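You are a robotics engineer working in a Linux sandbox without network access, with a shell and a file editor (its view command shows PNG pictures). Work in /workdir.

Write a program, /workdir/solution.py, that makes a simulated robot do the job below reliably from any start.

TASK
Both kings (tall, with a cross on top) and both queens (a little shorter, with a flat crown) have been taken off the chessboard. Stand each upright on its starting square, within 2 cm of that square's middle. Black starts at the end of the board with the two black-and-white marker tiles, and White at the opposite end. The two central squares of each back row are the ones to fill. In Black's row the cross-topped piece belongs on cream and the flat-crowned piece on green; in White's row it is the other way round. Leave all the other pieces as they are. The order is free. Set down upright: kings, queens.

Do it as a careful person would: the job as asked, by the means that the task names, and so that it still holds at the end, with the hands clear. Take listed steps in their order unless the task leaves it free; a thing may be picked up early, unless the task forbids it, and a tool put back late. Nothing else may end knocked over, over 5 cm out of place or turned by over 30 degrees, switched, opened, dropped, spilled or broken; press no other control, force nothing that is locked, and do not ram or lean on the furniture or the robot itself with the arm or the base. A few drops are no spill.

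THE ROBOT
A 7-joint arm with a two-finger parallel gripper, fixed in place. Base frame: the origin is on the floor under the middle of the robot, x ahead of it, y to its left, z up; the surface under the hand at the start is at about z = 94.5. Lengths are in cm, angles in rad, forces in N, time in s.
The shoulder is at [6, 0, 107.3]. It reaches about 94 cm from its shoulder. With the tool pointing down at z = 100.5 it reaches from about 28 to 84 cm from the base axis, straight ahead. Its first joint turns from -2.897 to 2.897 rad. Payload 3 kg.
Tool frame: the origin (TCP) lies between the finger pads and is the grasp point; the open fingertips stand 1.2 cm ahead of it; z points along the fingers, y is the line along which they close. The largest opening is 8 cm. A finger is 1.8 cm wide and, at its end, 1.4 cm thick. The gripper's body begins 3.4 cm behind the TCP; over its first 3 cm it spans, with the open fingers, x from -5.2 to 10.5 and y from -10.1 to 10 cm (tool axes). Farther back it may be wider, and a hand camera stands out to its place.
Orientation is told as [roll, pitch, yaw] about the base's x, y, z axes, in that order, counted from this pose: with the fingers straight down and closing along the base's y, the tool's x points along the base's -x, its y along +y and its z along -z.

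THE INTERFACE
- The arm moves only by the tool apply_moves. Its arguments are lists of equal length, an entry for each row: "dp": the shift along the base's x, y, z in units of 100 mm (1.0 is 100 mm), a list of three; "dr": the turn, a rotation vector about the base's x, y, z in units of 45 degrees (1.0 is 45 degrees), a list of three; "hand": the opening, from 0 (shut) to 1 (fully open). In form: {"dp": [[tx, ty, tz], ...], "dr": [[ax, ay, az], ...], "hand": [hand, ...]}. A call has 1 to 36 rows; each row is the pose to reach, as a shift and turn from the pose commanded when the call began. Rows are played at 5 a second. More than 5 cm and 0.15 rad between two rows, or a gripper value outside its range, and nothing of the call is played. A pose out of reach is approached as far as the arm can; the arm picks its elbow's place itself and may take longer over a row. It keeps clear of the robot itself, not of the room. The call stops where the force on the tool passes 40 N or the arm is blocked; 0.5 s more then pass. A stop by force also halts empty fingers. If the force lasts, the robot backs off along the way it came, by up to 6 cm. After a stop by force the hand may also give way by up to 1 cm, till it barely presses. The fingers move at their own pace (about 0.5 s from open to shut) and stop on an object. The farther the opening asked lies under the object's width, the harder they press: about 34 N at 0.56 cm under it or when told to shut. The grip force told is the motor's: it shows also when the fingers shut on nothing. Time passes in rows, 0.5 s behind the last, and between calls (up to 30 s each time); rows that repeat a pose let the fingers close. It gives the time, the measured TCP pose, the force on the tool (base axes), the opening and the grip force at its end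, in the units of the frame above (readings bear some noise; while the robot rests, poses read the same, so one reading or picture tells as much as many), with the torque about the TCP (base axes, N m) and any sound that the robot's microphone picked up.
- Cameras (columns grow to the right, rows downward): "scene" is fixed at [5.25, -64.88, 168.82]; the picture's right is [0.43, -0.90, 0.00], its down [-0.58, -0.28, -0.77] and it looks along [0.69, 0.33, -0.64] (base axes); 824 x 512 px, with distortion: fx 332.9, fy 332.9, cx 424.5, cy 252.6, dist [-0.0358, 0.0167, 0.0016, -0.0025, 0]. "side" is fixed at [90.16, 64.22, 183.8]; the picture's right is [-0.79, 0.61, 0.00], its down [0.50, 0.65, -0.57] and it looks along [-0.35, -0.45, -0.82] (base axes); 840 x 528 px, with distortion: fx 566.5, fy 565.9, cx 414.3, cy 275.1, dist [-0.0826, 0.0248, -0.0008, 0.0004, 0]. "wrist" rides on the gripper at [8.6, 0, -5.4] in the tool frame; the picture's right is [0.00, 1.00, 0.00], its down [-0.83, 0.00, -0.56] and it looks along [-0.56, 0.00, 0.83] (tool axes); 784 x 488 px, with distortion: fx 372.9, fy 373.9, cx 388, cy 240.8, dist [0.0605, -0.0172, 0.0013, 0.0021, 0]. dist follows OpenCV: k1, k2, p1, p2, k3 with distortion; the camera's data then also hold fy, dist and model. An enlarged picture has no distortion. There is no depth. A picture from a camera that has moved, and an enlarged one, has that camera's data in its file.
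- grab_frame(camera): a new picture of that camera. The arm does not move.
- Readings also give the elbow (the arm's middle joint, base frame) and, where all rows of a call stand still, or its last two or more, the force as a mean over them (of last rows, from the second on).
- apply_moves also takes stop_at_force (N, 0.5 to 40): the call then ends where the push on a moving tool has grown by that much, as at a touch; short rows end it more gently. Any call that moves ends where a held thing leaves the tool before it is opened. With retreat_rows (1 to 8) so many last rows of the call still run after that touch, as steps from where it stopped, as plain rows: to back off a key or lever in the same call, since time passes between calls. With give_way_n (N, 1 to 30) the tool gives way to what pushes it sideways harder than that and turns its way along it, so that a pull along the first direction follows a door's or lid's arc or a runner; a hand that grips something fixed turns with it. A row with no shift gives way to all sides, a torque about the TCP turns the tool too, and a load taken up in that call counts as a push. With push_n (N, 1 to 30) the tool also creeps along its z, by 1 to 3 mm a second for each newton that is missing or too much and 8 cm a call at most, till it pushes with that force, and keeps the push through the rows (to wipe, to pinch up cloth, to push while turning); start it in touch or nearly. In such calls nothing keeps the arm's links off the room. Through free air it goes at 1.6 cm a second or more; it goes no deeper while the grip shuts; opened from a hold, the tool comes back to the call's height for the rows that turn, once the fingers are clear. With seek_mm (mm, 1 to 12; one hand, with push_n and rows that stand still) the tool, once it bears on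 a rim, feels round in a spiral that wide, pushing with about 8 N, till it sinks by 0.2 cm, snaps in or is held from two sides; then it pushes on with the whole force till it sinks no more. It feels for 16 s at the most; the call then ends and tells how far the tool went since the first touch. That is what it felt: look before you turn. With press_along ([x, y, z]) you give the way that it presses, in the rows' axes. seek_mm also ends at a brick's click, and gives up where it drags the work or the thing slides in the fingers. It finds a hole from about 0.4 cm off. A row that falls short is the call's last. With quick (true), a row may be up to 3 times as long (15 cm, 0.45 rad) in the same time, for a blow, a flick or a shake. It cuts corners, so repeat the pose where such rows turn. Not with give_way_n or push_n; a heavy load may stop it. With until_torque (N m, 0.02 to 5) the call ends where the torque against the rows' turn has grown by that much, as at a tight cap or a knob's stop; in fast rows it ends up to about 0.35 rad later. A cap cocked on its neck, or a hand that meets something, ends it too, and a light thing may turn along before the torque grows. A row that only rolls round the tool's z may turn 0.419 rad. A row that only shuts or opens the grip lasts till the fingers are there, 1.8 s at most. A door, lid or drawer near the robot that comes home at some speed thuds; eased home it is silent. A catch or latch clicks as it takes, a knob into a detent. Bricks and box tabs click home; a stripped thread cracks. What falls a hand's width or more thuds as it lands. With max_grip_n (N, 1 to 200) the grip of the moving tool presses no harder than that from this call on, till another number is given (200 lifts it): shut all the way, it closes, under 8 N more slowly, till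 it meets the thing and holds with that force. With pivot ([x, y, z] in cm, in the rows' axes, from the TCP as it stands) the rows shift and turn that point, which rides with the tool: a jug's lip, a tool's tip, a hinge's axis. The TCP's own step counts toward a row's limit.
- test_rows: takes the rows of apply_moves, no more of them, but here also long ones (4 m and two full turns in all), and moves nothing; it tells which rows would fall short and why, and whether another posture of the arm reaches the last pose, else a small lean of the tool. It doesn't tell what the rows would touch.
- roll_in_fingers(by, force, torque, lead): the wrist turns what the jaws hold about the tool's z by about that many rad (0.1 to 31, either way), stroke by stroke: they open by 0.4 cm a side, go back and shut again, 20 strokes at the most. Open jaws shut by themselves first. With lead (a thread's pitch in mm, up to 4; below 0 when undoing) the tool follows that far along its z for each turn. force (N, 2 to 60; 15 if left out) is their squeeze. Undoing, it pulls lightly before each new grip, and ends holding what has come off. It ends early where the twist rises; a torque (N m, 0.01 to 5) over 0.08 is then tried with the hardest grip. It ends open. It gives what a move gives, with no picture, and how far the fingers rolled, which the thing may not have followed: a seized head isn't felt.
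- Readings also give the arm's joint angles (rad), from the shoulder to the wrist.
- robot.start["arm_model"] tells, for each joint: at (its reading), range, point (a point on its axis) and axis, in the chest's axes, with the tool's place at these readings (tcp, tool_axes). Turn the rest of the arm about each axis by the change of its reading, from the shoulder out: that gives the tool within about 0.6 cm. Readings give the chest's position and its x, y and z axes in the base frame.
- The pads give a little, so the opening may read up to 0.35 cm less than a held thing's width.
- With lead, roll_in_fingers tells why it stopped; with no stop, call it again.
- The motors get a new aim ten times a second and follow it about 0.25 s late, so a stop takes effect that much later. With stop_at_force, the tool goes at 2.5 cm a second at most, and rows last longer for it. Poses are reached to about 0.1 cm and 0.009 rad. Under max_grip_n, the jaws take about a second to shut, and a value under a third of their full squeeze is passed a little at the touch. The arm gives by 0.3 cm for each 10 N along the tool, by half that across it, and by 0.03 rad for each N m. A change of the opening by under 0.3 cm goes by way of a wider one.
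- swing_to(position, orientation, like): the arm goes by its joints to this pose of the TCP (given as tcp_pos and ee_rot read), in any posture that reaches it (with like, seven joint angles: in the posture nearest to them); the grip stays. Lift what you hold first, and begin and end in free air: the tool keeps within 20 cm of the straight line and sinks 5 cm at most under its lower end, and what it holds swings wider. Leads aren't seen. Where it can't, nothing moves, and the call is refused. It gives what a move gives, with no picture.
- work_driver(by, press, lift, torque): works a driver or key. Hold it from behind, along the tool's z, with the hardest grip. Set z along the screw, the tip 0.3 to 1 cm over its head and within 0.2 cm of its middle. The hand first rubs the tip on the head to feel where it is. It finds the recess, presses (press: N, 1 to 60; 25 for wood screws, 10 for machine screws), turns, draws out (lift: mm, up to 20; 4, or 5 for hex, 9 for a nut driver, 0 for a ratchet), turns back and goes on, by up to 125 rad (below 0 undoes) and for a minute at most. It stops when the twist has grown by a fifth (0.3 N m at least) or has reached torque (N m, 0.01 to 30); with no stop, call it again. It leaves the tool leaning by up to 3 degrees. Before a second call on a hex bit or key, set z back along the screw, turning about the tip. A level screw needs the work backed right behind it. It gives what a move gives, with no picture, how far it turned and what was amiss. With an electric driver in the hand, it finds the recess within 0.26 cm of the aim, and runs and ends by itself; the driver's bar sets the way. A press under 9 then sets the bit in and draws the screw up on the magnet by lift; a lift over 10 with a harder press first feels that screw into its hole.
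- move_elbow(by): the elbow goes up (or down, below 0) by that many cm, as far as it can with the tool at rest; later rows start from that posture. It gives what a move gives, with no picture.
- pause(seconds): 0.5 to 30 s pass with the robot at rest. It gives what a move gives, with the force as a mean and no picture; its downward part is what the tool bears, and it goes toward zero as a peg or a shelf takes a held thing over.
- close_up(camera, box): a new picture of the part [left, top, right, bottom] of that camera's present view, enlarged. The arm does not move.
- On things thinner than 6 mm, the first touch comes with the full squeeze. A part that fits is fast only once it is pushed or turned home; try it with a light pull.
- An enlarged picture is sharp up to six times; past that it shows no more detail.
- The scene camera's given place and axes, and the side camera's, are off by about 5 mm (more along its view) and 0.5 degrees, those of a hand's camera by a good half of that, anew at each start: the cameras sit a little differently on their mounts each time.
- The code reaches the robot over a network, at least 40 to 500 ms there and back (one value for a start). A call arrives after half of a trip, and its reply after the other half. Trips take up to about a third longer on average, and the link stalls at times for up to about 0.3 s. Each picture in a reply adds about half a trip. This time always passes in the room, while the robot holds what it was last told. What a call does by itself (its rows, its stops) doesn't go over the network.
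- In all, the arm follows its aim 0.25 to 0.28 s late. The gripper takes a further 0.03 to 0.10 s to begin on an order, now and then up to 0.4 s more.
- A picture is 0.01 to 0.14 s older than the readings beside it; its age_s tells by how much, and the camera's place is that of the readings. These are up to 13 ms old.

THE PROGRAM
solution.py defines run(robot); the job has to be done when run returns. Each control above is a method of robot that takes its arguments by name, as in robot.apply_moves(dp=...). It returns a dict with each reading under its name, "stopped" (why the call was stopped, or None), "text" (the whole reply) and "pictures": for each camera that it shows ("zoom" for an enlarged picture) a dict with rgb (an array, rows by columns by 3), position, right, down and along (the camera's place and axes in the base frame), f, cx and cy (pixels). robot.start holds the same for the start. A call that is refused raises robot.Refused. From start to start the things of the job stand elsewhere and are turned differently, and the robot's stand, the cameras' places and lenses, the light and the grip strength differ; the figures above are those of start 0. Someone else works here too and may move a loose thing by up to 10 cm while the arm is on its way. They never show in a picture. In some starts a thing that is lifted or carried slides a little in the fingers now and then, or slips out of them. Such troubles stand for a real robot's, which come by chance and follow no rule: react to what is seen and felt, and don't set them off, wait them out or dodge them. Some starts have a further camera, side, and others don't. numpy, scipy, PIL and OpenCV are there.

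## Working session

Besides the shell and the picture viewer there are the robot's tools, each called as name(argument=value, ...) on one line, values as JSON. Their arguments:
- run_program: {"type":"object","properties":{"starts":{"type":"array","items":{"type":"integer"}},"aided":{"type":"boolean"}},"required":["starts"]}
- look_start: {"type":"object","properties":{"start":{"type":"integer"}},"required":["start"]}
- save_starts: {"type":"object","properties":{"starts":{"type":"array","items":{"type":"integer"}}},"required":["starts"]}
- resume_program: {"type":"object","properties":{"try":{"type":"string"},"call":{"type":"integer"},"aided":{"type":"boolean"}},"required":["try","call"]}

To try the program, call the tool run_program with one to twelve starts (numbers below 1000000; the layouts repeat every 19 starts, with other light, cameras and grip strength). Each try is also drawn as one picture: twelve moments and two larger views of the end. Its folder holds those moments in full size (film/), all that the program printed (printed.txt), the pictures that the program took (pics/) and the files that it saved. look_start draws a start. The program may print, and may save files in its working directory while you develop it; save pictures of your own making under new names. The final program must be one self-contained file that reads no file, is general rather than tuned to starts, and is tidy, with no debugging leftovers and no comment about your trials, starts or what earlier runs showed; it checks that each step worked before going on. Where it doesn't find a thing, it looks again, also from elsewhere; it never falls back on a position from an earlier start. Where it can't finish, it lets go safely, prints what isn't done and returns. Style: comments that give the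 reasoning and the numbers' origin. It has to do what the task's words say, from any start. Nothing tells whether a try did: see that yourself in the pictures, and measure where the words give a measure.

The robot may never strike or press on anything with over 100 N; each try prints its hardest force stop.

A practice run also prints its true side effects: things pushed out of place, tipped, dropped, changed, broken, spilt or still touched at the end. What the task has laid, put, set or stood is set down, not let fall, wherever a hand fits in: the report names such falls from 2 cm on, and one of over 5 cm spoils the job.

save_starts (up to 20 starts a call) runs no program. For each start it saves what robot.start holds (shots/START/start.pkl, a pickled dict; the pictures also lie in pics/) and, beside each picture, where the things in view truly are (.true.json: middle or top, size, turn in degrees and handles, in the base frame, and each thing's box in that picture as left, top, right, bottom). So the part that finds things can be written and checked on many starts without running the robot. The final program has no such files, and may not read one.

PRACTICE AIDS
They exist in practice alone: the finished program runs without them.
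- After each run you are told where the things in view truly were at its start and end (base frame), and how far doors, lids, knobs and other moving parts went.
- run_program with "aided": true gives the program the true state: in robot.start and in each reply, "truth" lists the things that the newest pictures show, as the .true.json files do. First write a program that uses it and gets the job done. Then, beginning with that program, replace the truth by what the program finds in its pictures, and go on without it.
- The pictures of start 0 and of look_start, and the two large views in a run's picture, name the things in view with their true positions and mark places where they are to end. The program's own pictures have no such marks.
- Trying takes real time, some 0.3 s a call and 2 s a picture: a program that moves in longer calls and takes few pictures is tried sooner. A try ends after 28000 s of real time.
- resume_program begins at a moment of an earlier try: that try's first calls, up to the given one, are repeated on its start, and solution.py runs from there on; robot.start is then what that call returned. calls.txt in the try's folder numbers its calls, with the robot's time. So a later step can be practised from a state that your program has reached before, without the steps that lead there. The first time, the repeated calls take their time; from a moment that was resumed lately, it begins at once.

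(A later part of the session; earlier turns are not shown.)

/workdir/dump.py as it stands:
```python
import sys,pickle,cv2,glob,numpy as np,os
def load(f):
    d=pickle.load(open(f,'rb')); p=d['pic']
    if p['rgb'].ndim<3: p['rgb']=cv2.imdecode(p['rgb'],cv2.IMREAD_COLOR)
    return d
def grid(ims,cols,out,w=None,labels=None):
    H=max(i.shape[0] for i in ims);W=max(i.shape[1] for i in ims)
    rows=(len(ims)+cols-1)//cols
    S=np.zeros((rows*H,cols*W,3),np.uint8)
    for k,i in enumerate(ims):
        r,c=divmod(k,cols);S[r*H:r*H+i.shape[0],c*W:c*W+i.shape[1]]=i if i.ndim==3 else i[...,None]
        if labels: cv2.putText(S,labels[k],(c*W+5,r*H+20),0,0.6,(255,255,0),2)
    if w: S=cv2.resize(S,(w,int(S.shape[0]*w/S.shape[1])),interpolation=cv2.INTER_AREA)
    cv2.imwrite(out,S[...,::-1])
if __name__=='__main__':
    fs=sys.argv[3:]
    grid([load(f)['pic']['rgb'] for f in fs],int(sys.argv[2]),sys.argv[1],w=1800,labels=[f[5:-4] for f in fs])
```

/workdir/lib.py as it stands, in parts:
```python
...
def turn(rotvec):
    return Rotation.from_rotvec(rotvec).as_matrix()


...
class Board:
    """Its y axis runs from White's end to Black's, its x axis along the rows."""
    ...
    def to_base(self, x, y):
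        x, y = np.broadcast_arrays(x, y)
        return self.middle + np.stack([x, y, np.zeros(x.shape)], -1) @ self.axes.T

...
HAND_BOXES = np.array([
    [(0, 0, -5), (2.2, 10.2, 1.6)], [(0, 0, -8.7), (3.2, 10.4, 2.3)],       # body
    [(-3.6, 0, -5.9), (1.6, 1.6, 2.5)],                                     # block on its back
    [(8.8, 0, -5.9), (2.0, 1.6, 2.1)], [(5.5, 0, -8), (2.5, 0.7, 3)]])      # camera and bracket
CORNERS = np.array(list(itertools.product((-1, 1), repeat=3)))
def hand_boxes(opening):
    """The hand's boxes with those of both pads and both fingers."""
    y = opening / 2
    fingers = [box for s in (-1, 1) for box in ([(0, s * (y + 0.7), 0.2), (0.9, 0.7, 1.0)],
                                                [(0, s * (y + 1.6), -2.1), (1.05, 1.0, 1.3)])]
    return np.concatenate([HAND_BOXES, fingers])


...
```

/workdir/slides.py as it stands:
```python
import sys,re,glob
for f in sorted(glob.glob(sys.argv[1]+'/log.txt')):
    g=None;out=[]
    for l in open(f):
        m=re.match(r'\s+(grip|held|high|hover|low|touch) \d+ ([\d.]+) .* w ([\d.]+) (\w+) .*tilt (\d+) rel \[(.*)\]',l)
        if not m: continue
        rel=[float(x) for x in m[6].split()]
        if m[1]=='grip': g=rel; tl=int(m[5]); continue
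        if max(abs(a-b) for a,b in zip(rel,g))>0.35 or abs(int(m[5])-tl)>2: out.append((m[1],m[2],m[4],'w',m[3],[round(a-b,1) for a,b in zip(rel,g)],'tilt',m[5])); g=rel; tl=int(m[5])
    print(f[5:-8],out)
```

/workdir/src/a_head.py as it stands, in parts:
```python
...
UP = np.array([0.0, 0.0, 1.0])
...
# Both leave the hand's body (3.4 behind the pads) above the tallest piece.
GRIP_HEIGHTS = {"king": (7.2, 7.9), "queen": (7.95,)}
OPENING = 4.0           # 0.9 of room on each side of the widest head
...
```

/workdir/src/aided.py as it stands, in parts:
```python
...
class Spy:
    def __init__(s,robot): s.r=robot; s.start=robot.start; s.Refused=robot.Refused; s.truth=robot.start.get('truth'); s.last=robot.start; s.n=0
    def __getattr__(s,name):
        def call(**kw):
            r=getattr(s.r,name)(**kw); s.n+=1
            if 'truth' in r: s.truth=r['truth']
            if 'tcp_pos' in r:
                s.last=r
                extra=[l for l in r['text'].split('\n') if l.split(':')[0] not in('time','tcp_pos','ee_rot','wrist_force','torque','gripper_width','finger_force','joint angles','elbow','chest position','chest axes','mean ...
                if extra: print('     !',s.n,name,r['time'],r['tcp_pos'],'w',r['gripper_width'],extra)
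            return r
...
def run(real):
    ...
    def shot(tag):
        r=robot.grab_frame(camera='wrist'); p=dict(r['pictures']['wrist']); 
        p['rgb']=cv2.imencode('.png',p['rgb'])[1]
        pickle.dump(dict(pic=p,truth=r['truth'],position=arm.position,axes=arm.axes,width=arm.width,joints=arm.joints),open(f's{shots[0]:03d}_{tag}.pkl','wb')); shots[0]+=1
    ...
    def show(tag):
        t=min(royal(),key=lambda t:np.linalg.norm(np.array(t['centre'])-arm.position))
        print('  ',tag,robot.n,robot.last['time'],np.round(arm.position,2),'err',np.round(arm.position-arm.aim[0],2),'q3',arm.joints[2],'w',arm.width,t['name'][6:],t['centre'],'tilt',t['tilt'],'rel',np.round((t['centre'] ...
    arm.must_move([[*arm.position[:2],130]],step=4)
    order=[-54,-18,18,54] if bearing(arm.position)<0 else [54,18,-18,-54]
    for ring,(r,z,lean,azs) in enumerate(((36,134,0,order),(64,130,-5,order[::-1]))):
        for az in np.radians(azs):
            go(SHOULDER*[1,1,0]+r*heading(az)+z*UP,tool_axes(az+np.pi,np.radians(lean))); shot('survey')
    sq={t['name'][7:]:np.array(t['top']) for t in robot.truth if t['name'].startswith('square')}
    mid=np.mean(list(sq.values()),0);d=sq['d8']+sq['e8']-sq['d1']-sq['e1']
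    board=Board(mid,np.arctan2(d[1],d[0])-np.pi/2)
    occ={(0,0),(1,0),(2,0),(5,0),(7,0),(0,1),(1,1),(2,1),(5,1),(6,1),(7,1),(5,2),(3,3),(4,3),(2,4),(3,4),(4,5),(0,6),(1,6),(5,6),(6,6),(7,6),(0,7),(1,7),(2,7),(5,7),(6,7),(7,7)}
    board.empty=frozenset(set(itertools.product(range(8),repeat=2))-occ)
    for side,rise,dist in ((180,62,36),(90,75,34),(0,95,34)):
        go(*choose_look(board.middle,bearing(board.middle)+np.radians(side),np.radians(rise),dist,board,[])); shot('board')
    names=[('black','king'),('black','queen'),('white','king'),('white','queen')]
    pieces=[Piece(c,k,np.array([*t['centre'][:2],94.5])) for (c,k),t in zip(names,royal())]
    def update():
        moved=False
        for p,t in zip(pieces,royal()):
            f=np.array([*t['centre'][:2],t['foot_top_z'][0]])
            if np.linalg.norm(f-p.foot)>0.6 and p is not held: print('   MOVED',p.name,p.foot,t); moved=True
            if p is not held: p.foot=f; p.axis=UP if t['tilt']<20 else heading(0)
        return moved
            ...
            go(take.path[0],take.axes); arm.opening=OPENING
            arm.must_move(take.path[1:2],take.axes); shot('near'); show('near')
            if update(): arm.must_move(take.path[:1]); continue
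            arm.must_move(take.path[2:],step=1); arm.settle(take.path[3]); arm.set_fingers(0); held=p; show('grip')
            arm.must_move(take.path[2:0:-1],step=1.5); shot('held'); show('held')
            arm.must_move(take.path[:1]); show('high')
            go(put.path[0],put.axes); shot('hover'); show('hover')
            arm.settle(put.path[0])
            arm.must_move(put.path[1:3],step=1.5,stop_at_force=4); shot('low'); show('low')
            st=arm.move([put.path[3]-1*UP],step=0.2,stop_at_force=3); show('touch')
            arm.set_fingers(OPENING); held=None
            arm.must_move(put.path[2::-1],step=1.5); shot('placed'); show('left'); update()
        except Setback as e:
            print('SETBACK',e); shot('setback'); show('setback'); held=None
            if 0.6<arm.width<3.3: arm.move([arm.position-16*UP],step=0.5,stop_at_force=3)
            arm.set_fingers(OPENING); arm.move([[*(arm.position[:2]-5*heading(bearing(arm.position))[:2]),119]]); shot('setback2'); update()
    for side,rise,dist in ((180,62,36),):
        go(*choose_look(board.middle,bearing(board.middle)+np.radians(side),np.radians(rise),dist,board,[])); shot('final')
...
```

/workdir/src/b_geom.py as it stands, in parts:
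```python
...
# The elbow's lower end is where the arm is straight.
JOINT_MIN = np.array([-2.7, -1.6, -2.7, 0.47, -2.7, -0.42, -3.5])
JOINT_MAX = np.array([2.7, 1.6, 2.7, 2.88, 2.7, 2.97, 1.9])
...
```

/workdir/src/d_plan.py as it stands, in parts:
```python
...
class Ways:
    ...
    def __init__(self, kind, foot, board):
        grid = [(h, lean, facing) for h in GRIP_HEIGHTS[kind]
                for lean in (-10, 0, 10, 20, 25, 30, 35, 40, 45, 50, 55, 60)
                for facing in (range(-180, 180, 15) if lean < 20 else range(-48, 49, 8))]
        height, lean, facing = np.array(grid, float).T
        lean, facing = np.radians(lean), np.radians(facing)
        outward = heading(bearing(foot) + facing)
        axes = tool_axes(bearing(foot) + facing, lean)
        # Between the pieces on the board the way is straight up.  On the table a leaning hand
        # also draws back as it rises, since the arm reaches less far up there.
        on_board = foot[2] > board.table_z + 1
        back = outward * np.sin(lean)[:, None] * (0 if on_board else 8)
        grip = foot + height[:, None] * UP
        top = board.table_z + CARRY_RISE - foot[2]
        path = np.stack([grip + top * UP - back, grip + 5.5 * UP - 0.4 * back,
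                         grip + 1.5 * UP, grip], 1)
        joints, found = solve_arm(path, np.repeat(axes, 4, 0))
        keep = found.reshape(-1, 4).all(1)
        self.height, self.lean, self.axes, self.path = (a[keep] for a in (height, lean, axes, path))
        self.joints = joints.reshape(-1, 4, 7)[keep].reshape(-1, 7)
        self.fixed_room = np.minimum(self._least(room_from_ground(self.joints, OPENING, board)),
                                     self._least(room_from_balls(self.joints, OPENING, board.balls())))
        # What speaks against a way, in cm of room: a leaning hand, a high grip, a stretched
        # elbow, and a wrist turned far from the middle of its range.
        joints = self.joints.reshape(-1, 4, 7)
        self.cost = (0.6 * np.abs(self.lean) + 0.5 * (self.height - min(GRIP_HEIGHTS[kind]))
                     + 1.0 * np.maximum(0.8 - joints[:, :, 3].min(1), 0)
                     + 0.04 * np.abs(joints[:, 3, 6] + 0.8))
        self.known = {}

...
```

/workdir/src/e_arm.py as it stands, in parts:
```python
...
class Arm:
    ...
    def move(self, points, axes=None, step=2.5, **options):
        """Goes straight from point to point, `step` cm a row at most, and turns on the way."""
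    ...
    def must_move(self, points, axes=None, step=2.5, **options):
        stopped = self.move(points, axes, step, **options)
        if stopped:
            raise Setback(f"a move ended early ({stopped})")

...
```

```bash
cd /workdir && python3 - <<'EOF'
s=open('src/b_geom.py').read()
s=s.replace("JOINT_MIN = np.array([-2.7, -1.6,","JOINT_MIN = np.array([-2.7, -0.82,")
open('src/b_geom.py','w').write(s)
s=open('src/a_head.py').read()
s=s.replace('{"king": (7.2, 7.9), "queen": (7.95,)}','{"king": (6.7, 7.2, 7.9), "queen": (7.2, 7.95)}')
open('src/a_head.py','w').write(s)
s=open('src/d_plan.py').read()
s=s.replace("for lean in (-10, 0,","for lean in (-20, -10, 0,").replace("0.5 * (self.height - min","1.5 * (self.height - min")
open('src/d_plan.py','w').write(s)
s=open('src/aided.py').read()
s=s.replace("sq={t['name'][7:]:np.array(t['top']) for t in robot.truth if t['name'].startswith('square')}","sq=robot.sq")
s=s.replace("if 'truth' in r: s.truth=r['truth']","if 'truth' in r: s.truth=r['truth']; s.sq.update({t['name'][7:]:np.array(t['top']) for t in s.truth if t['name'].startswith('square')})")
s=s.replace("s.last=robot.start; s.n=0","s.last=robot.start; s.n=0; s.sq={}")
s=s.replace("arm.must_move(put.path[1:3],step=1.5,stop_at_force=4); shot('low'); show('low')\n            st=arm.move([put.path[3]-1*UP],step=0.2,stop_at_force=3); show('touch')",
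"st=arm.move([put.path[1],put.path[2]+UP],step=1.5,stop_at_force=4); shot('low'); show('low')\n            st=st or arm.move([put.path[3]-1*UP],step=0.2,stop_at_force=3); show('touch')")
open('src/aided.py','w').write(s)
EOF
cat src/a_head.py src/b_geom.py src/d_plan.py src/e_arm.py src/aided.py > solution.py
```

```text
(no output)
```

run_program(starts=[7,9,10,4], aided=true)

```text
start 7: the program crashed; ended at 37 s after 26 calls; force stops 0; side effects: none; picture: runs/011_start7/film.png
truly, at the start (base frame, cm): chess king middle [97.0, -2.3, 99.3], turned -60.0 degrees; square e8 top [54.5, 52.8, 98.1], turned 1.0 degrees; chess queen middle [74.0, 10.0, 98.8], turned 0.0 degrees; square d8 top [50.6, 52.7, 98.1], turned 1.0 degrees; chess king middle [41.4, 1.8, 99.3], turned -99.0 degrees; square e1 top [55.0, 25.3, 98.1], turned 1.0 degrees; chess queen middle [28.0, 12.3, 98.8], turned -106.0 degrees; square d1 top [51.1, 25.2, 98.1], turned 1.0 degrees; chess rook middle [39.3, 25.0, 101.7], turned -118.0 degrees; chess knight middle [43.0, 25.2, 101.9], turned 150.0 degrees; chess pawn middle [39.2, 29.1, 101.1], turned -74.0 degrees; chess pawn middle [43.3, 29.0, 101.1], turned -176.0 degrees; chess bishop middle [47.3, 25.2, 102.0], turned -179.0 degrees; chess pawn middle [47.1, 29.1, 101.1], turned -2.0 degrees; chess pawn middle [51.0, 37.1, 101.1], turned -26.0 degrees; chess pawn middle [46.9, 41.0, 101.1], turned -27.0 degrees
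truly, at the end (base frame, cm): chess king middle [97.0, -2.3, 99.3], turned -60.0 degrees; square e8 top [54.5, 52.8, 98.1], turned 1.0 degrees; chess queen middle [74.0, 10.0, 98.8], turned 0.0 degrees; square d8 top [50.6, 52.7, 98.1], turned 1.0 degrees; chess king middle [41.4, 1.8, 99.3], turned -99.0 degrees; square e1 top [55.0, 25.3, 98.1], turned 1.0 degrees; chess queen middle [28.0, 12.3, 98.8], turned -106.0 degrees; square d1 top [51.1, 25.2, 98.1], turned 1.0 degrees; chess rook middle [39.3, 25.0, 101.7], turned -118.0 degrees; chess knight middle [43.0, 25.2, 101.9], turned 150.0 degrees; chess bishop middle [47.3, 25.2, 102.0], turned -179.0 degrees; chess pawn middle [39.2, 29.1, 101.1], turned -74.0 degrees; chess pawn middle [43.3, 29.0, 101.1], turned -176.0 degrees; chess pawn middle [47.1, 29.1, 101.1], turned -2.0 degrees; chess bishop middle [58.9, 25.4, 102.0], turned 81.0 degrees
Traceback (most recent call last):
  File "solution.py", line 615, in run
    print(p.name,np.round(p.foot,1),'->',np.round(target,1),'h',take.height,'lean',round(np.degrees(take.lean)),'room',round(take.room,1),round(put.room,1),'plan s',round(time.time()-t0,1))
                                                                                                                                                ^^^^^^^^
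AttributeError: 'NoneType' object has no attribute 'room'

start 9: the program ran to its end; ended at 197 s after 118 calls; force stops 0; side effects: none; picture: runs/011_start9/film.png
truly, at the start (base frame, cm): chess king middle [91.1, -9.4, 99.3], turned -177.0 degrees; square e8 top [52.8, 42.8, 98.1], turned 1.0 degrees; chess queen middle [52.4, -6.7, 98.8], turned 157.0 degrees; square d8 top [48.9, 42.7, 98.1], turned 1.0 degrees; chess king middle [55.7, 2.8, 99.3], turned 95.0 degrees; square e1 top [53.3, 15.3, 98.1], turned 1.0 degrees; chess queen middle [59.2, -2.8, 98.8], turned -66.0 degrees; square d1 top [49.4, 15.2, 98.1], turned 1.0 degrees; chess knight middle [57.2, 23.3, 101.9], turned 60.0 degrees; chess pawn middle [49.3, 27.1, 101.1], turned -26.0 degrees; chess pawn middle [53.2, 27.0, 101.1], turned 58.0 degrees; chess bishop middle [45.6, 15.2, 102.0], turned -179.0 degrees; chess pawn middle [45.4, 19.1, 101.1], turned -2.0 degrees; chess knight middle [41.3, 15.2, 101.9], turned 150.0 degrees; chess bishop middle [57.2, 15.4, 102.0], turned 81.0 degrees; chess pawn middle [57.3, 19.3, 101.1], turned -169.0 degrees
truly, at the end (base frame, cm): chess king middle [52.7, 42.6, 102.9], turned 117.0 degrees; square e8 top [52.8, 42.8, 98.1], turned 1.0 degrees; chess queen middle [48.9, 42.7, 102.4], turned -58.0 degrees; square d8 top [48.9, 42.7, 98.1], turned 1.0 degrees; chess king middle [53.2, 15.4, 102.9], turned 35.0 degrees; square e1 top [53.3, 15.3, 98.1], turned 1.0 degrees; chess queen middle [49.2, 15.2, 102.4], turned -148.0 degrees; square d1 top [49.4, 15.2, 98.1], turned 1.0 degrees; chess pawn middle [45.4, 19.1, 101.1], turned -2.0 degrees; chess knight middle [41.3, 15.2, 101.9], turned 150.0 degrees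; chess pawn middle [41.6, 19.0, 101.1], turned -176.0 degrees; chess pawn middle [49.3, 27.1, 101.1], turned -26.0 degrees; chess bishop middle [45.6, 15.2, 102.0], turned -179.0 degrees; chess pawn middle [45.2, 31.0, 101.1], turned -27.0 degrees; chess pawn middle [37.5, 19.1, 101.1], turned -74.0 degrees; chess rook middle [37.6, 15.0, 101.7], turned -118.0 degrees
truly, parts that move: clock start key slides from 0 (shut) to 2 (open) mm: -0 at the start, -0 to -0 on the way, -0 at the end; clock lever turns from -4 (shut) to 4 (open) degrees: -3.5 at the start, -3.5 to -3.5 on the way, -3.5 at the end; clock reset key slides from 0 (shut) to 2 (open) mm: -0 at the start, -0 to -0 on the way, -0 at the end

start 10: the program ran to its end; ended at 204 s after 99 calls; force stops 0; side effects: none; picture: runs/011_start10/film.png
truly, at the start (base frame, cm): chess king middle [75.0, -7.1, 99.3], turned 36.0 degrees; square e8 top [53.6, 42.8, 98.1], turned 1.0 degrees; chess queen middle [79.0, -0.3, 98.8], turned 91.0 degrees; square d8 top [49.7, 42.7, 98.1], turned 1.0 degrees; chess king middle [62.0, -7.0, 99.3], turned -176.0 degrees; square e1 top [54.1, 15.3, 98.1], turned 1.0 degrees; chess queen middle [48.2, -5.8, 98.8], turned -150.0 degrees; square d1 top [50.2, 15.2, 98.1], turned 1.0 degrees; chess bishop middle [46.4, 15.2, 102.0], turned -179.0 degrees; chess knight middle [42.1, 15.2, 101.9], turned 150.0 degrees; chess bishop middle [58.0, 15.4, 102.0], turned 81.0 degrees; chess rook middle [38.4, 15.0, 101.7], turned -118.0 degrees; chess rook middle [65.7, 15.5, 101.7], turned -70.0 degrees; chess pawn middle [46.2, 19.1, 101.1], turned -2.0 degrees; chess pawn middle [58.1, 19.3, 101.1], turned -169.0 degrees; chess pawn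 middle [42.4, 19.0, 101.1], turned -176.0 degrees
truly, at the end (base frame, cm): chess king middle [53.6, 42.8, 102.9], turned -3.0 degrees; square e8 top [53.6, 42.8, 98.1], turned 1.0 degrees; chess queen middle [49.6, 42.7, 102.4], turned -103.0 degrees; square d8 top [49.7, 42.7, 98.1], turned 1.0 degrees; chess king middle [54.2, 15.3, 102.9], turned 149.0 degrees; square e1 top [54.1, 15.3, 98.1], turned 1.0 degrees; chess queen middle [50.2, 15.2, 102.4], turned 164.0 degrees; square d1 top [50.2, 15.2, 98.1], turned 1.0 degrees; chess pawn middle [46.2, 19.1, 101.1], turned -2.0 degrees; chess knight middle [42.1, 15.2, 101.9], turned 150.0 degrees; chess pawn middle [42.4, 19.0, 101.1], turned -176.0 degrees; chess pawn middle [50.1, 27.1, 101.1], turned -26.0 degrees; chess bishop middle [46.4, 15.2, 102.0], turned -179.0 degrees; chess pawn middle [46.0, 31.0, 101.1], turned -27.0 degrees; chess pawn middle [38.3, 19.1, 101.1], turned -74.0 degrees; chess rook middle [38.4, 15.0, 101.7], turned -118.0 degrees
truly, parts that move: top drawer slides from 0 (shut) to 300 (open) mm: 0 at the start, 0 to 0 on the way, 0 at the end; clock lever turns from -4 (shut) to 4 (open) degrees: -3.5 at the start, -3.5 to -3.5 on the way, -3.5 at the end; clock start key slides from 0 (shut) to 2 (open) mm: -0 at the start, -0 to -0 on the way, -0 at the end

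start 4: the program ran to its end; ended at 247 s after 141 calls; force stops 0; side effects: none; picture: runs/011_start4/film.png
truly, at the start (base frame, cm): chess king middle [65.9, -59.0, 99.3], turned 161.0 degrees; square e8 top [80.3, -19.8, 98.1], turned -44.0 degrees; chess queen middle [61.3, -68.9, 98.8], turned 48.0 degrees; square d8 top [77.5, -17.1, 98.1], turned -44.0 degrees; chess king middle [32.5, -27.3, 99.3], turned 130.0 degrees; square e1 top [61.2, -39.6, 98.1], turned -44.0 degrees; chess queen middle [15.3, -32.0, 98.8], turned -67.0 degrees; square d1 top [58.4, -36.9, 98.1], turned -44.0 degrees; chess pawn middle [66.3, -11.8, 101.1], turned -61.0 degrees; chess rook middle [69.0, -8.8, 101.7], turned 45.0 degrees; chess pawn middle [52.7, -25.8, 101.1], turned -119.0 degrees; chess rook middle [50.0, -28.7, 101.7], turned -163.0 degrees; chess pawn middle [69.3, -14.6, 101.1], turned 159.0 degrees; chess knight middle [71.9, -11.9, 101.9], turned -95.0 degrees; chess pawn middle [55.6, -28.7, 101.1], turned 139.0 degrees; chess knight middle [52.6, -31.2, 101.9], turned 105.0 degrees
truly, at the end (base frame, cm): chess king middle [80.1, -20.0, 102.9], turned -20.0 degrees; square e8 top [80.3, -19.8, 98.1], turned -44.0 degrees; chess queen middle [77.6, -17.1, 102.4], turned 126.0 degrees; square d8 top [77.5, -17.1, 98.1], turned -44.0 degrees; chess king middle [61.3, -39.7, 102.9], turned 96.0 degrees; square e1 top [61.2, -39.6, 98.1], turned -44.0 degrees; chess queen middle [58.2, -36.8, 102.4], turned -88.0 degrees; square d1 top [58.4, -36.9, 98.1], turned -44.0 degrees; chess pawn middle [66.6, -22.8, 101.1], turned -72.0 degrees; chess pawn middle [66.7, -28.4, 101.1], turned -71.0 degrees; chess pawn middle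 [55.6, -28.7, 101.1], turned 139.0 degrees; chess pawn middle [58.4, -31.3, 101.1], turned -47.0 degrees; chess knight middle [52.6, -31.2, 101.9], turned 105.0 degrees; chess pawn middle [52.7, -25.8, 101.1], turned -119.0 degrees; chess bishop middle [55.7, -34.2, 102.0], turned 136.0 degrees; chess rook middle [50.0, -28.7, 101.7], turned -163.0 degrees
truly, parts that move: clock lever turns from -4 (shut) to 4 (open) degrees: -3.5 at the start, -3.5 to -3.5 on the way, -3.5 at the end; clock start key slides from 0 (shut) to 2 (open) mm: -0 at the start, -0 to -0 on the way, -0 at the end; clock reset key slides from 0 (shut) to 2 (open) mm: -0 at the start, -0 to -0 on the way, -0 at the end
```

```bash
cd /workdir && python3 slides.py 'runs/011*'; grep -hE "SETBACK|->|grip" runs/011_start*/log.txt | sed -E 's/ +grip.* w ([0-9.]+) .*tilt ([0-9]+).*/     w \1 tilt \2/' | cut -c1-120 | paste - - | sed 's/plan s//'
```

```text
011_start10 []
011_start4 []
011_start7 []
011_start9 []
white queen [48.2 -5.8 94.5] -> [50.2 15.2 98.1] h 7.2 lean 0 room 6.0 1.7  14.9	     w 1.61 tilt 0
white king [62.  -7.  94.5] -> [54.1 15.3 98.1] h 6.7 lean 0 room 5.5 1.5  12.2	     w 1.61 tilt 0
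black queen [79.  -0.3 94.5] -> [49.7 42.7 98.1] h 7.2 lean 0 room 3.0 2.1  6.9	     w 1.64 tilt 0
black king [75.  -7.1 94.5] -> [53.6 42.8 98.1] h 6.7 lean 0 room 5.5 1.6  9.0	     w 1.62 tilt 0
white queen [ 15.3 -32.   94.5] -> [ 58.4 -36.9  98.1] h 7.2 lean 0 room 6.0 1.9  12.7	     w 1.75 tilt 0
white king [ 32.5 -27.3  94.5] -> [ 61.2 -39.6  98.1] h 6.7 lean 0 room 5.5 1.7  11.2	     w 1.61 tilt 0
black king [ 65.9 -59.   94.5] -> [ 48.2 -50.8  94.5] h 6.7 lean -20 room 1.5 5.3  8.6	     w 1.61 tilt 0
black king [ 48.1 -50.8  94.5] -> [ 80.3 -19.8  98.1] h 6.7 lean 10 room 5.2 1.6  6.0	     w 1.62 tilt 1
black queen [ 61.3 -68.9  94.5] -> [ 47.3 -51.5  94.5] h 7.2 lean 30 room 5.7 5.6  5.6	     w 1.67 tilt 0
black queen [ 47.5 -51.6  94.5] -> [ 77.5 -17.1  98.1] h 7.2 lean 0 room 6.0 1.5  4.6	     w 1.62 tilt 0
white queen [59.2 -2.8 94.5] -> [49.4 15.2 98.1] h 7.2 lean 0 room 1.8 1.7  14.4	     w 1.56 tilt 0
black queen [52.4 -6.7 94.5] -> [48.9 42.7 98.1] h 7.2 lean 0 room 4.6 2.1  9.8	     w 1.64 tilt 0
white king [55.7  2.8 94.5] -> [53.3 15.3 98.1] h 6.7 lean 0 room 5.5 1.5  8.7	     w 1.55 tilt 1
black king [91.1 -9.4 94.5] -> [71.6 -7.2 94.5] h 6.7 lean 25 room 5.2 5.2  7.8	     w 1.6 tilt 0
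black king [71.6 -7.3 94.5] -> [52.8 42.8 98.1] h 6.7 lean 0 room 5.5 1.5  7.3	     w 1.54 tilt 1
```

```bash
cd /workdir && for f in runs/009*/log.txt runs/011*/log.txt; do grep -B1 MOVED $f | grep -vE "^--" | paste - - | grep -vE "^ +(left|setback)" | cut -c1-300 | sed "s|^|$f|"; done; grep -h "   !" runs/009*/log.txt runs/011*/log.txt | grep -v "changed by as much" | cut -c1-200 | head
cat > src/c_view.py <<'EOF'


# ---------------------------------------------------------------------------------------------
# Pictures
# ---------------------------------------------------------------------------------------------
class View:
    """A picture of the hand camera, freed of its distortion, and the camera's place."""

    def __init__(self, picture, arm):
        self.focus = np.array([picture["f"], picture.get("fy", picture["f"])])
        self.centre = np.array([picture["cx"], picture["cy"]])
        lens = np.diag([*self.focus, 1.0])
        lens[:2, 2] = self.centre
        bend = np.array(picture.get("dist", np.zeros(5)), float)
        rgb = np.ascontiguousarray(picture["rgb"], np.uint8)
        self.told = (np.array(picture["position"], float),
                     np.array([picture[k] for k in ("right", "down", "along")], float).T)
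        self.position, self.axes = self.told
        # Logarithms make contrasts the same in any light; the 12 keeps grain in the dark small.
        self.log = np.log(cv2.undistort(rgb, lens, bend).astype(np.float32) + 12)
        self.free = cv2.undistort(np.full(rgb.shape[:2], 255, np.uint8), lens, bend) // 255
        # The fingers hide what lies behind them; 0.3 wider covers the camera's error.
        for middle, half in hand_boxes(arm.width)[len(HAND_BOXES):]:
            corners = arm.position + (middle + (half + 0.3) * CORNERS) @ arm.axes.T
            cv2.fillConvexPoly(self.free, cv2.convexHull(self.project(corners).astype(np.int32)), 0)
        self.free = cv2.erode(self.free, np.ones((5, 5)), borderValue=0)

    def remount(self, error):
        """Applies the camera's error on its mount: a shift and a turn in its own axes."""
        position, axes = self.told
        self.position, self.axes = position + axes @ error[:3], axes @ turn(error[3:])

    def project(self, points):
        """Pixels of points; those behind the camera land far outside the picture."""
        local = (points - self.position) @ self.axes
        pixels = local[..., :2] / np.maximum(local[..., 2:], 0.5) * self.focus + self.centre
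        return np.where(local[..., 2:] > 0.5, pixels, -1e4)

    def sample(self, image, points):
        """The image's values where the points show, and whether they do."""
        pixels = self.project(points).astype(np.float32)
        rows = pixels.reshape(len(pixels), -1, 2)
        values = cv2.remap(image, rows, None, cv2.INTER_LINEAR)
        seen = cv2.remap(self.free, rows, None, cv2.INTER_NEAREST) > 0
        return values.reshape(pixels.shape[:-1] + image.shape[2:]), seen.reshape(pixels.shape[:-1])
EOF
cat > dev.py <<'EOF'
import glob,types,time,os,sys
import numpy as np
src=''.join(open(f).read() for f in sorted(glob.glob('/workdir/src/[a-e]_*.py')))
open('/workdir/lib.py','w').write(src)
from lib import *
from dump import load,grid
np.set_printoptions(precision=2,suppress=True,linewidth=170)
def view(f):
    d=load(f); v=View(d['pic'],types.SimpleNamespace(position=d['position'],axes=d['axes'],width=d['width'])); v.d=d; v.name=f; return v
def views(run,tag): return [view(f) for f in sorted(glob.glob(f'{run}/s*_{tag}.pkl'))]
def true_board(run):
    sq={}
    for f in sorted(glob.glob(f'{run}/s0*_board.pkl')): sq.update({t['name'][7:]:np.array(t['top']) for t in load(f)['truth'] if t['name'].startswith('square')})
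    mid=np.mean(list(sq.values()),0);d=sq['d8']+sq['e8']-sq['d1']-sq['e1']
    return Board(mid,np.arctan2(d[1],d[0])-np.pi/2)
def rgb(log): return np.clip(np.exp(log)-12,0,255).astype(np.uint8)
RUNS=[r for r in sorted(glob.glob('runs/00[89]_*')+glob.glob('runs/011_*')) if glob.glob(r+'/s010_board.pkl')]
EOF
cat > t2.py <<'EOF'
from dev import *
ims=[]
for run in ('runs/009_start1','runs/009_start4'):
    b=true_board(run); g=np.arange(-30,30,0.1)
    for v in views(run,'board'):
        val,seen=v.sample(v.log,b.to_base(g[None,:],-g[:,None])); im=rgb(val); im[~seen]//=3
        for k in range(0,600,50): im[k,::4]=(0,255,255); im[::4,k]=(0,255,255)
        ims.append(im)
grid(ims,3,'v/a.png')
EOF
python3 t2.py
```

```text
runs/009_start4/log.txt     ! 63 apply_moves 101.2 [80.38, -19.82, 107.15] w 1.65 ["stopped in row 2: the force on the tool changed by as much as was asked; the commanded pose now lies on the row's line, as far along as the tool got"]	   MOVED black king [ 65.9 -59.   94.5] {'name': 'chess king', 'centre': [80.1, -19.8, 1
     ! 87 apply_moves 169.2 [78.99, -0.3, 108.07] w 0.01 ['stopped in row 5: the held thing left the tool; the commanded pose is now the measured one']
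     ! 103 swing_to 193.2 [79.11, -0.4, 116.99] w 0.0 ['stopped: the held thing left the tool; the commanded pose is now the measured one']
     ! 59 apply_moves 72.8 [26.6, -7.13, 119.03] w 4.01 ['out of reach, approached as far as the arm can: row 1 (row 1: joint 2, 4 at its end (1 is at the shoulder); short by 1.3 cm and 0.0 rad)']
     ! 63 apply_moves 76.9 [26.6, -7.11, 119.03] w 4.01 ['out of reach, approached as far as the arm can: row 1 (row 1: joint 2, 4 at its end (1 is at the shoulder); short by 1.6 cm and 0.0 rad)']
     ! 67 apply_moves 81.4 [26.5, -7.05, 119.04] w 4.01 ['out of reach, approached as far as the arm can: row 1 (row 1: joint 2, 4 at its end (1 is at the shoulder); short by 1.6 cm and 0.0 rad)']
     ! 71 apply_moves 85.6 [26.49, -7.05, 119.04] w 4.01 ['out of reach, approached as far as the arm can: row 1 (row 1: joint 2, 4 at its end (1 is at the shoulder); short by 1.6 cm and 0.0 rad)']
     ! 70 swing_to 105.9 [55.73, 2.92, 116.26] w 0.0 ['stopped: the held thing left the tool; the commanded pose is now the measured one']
```

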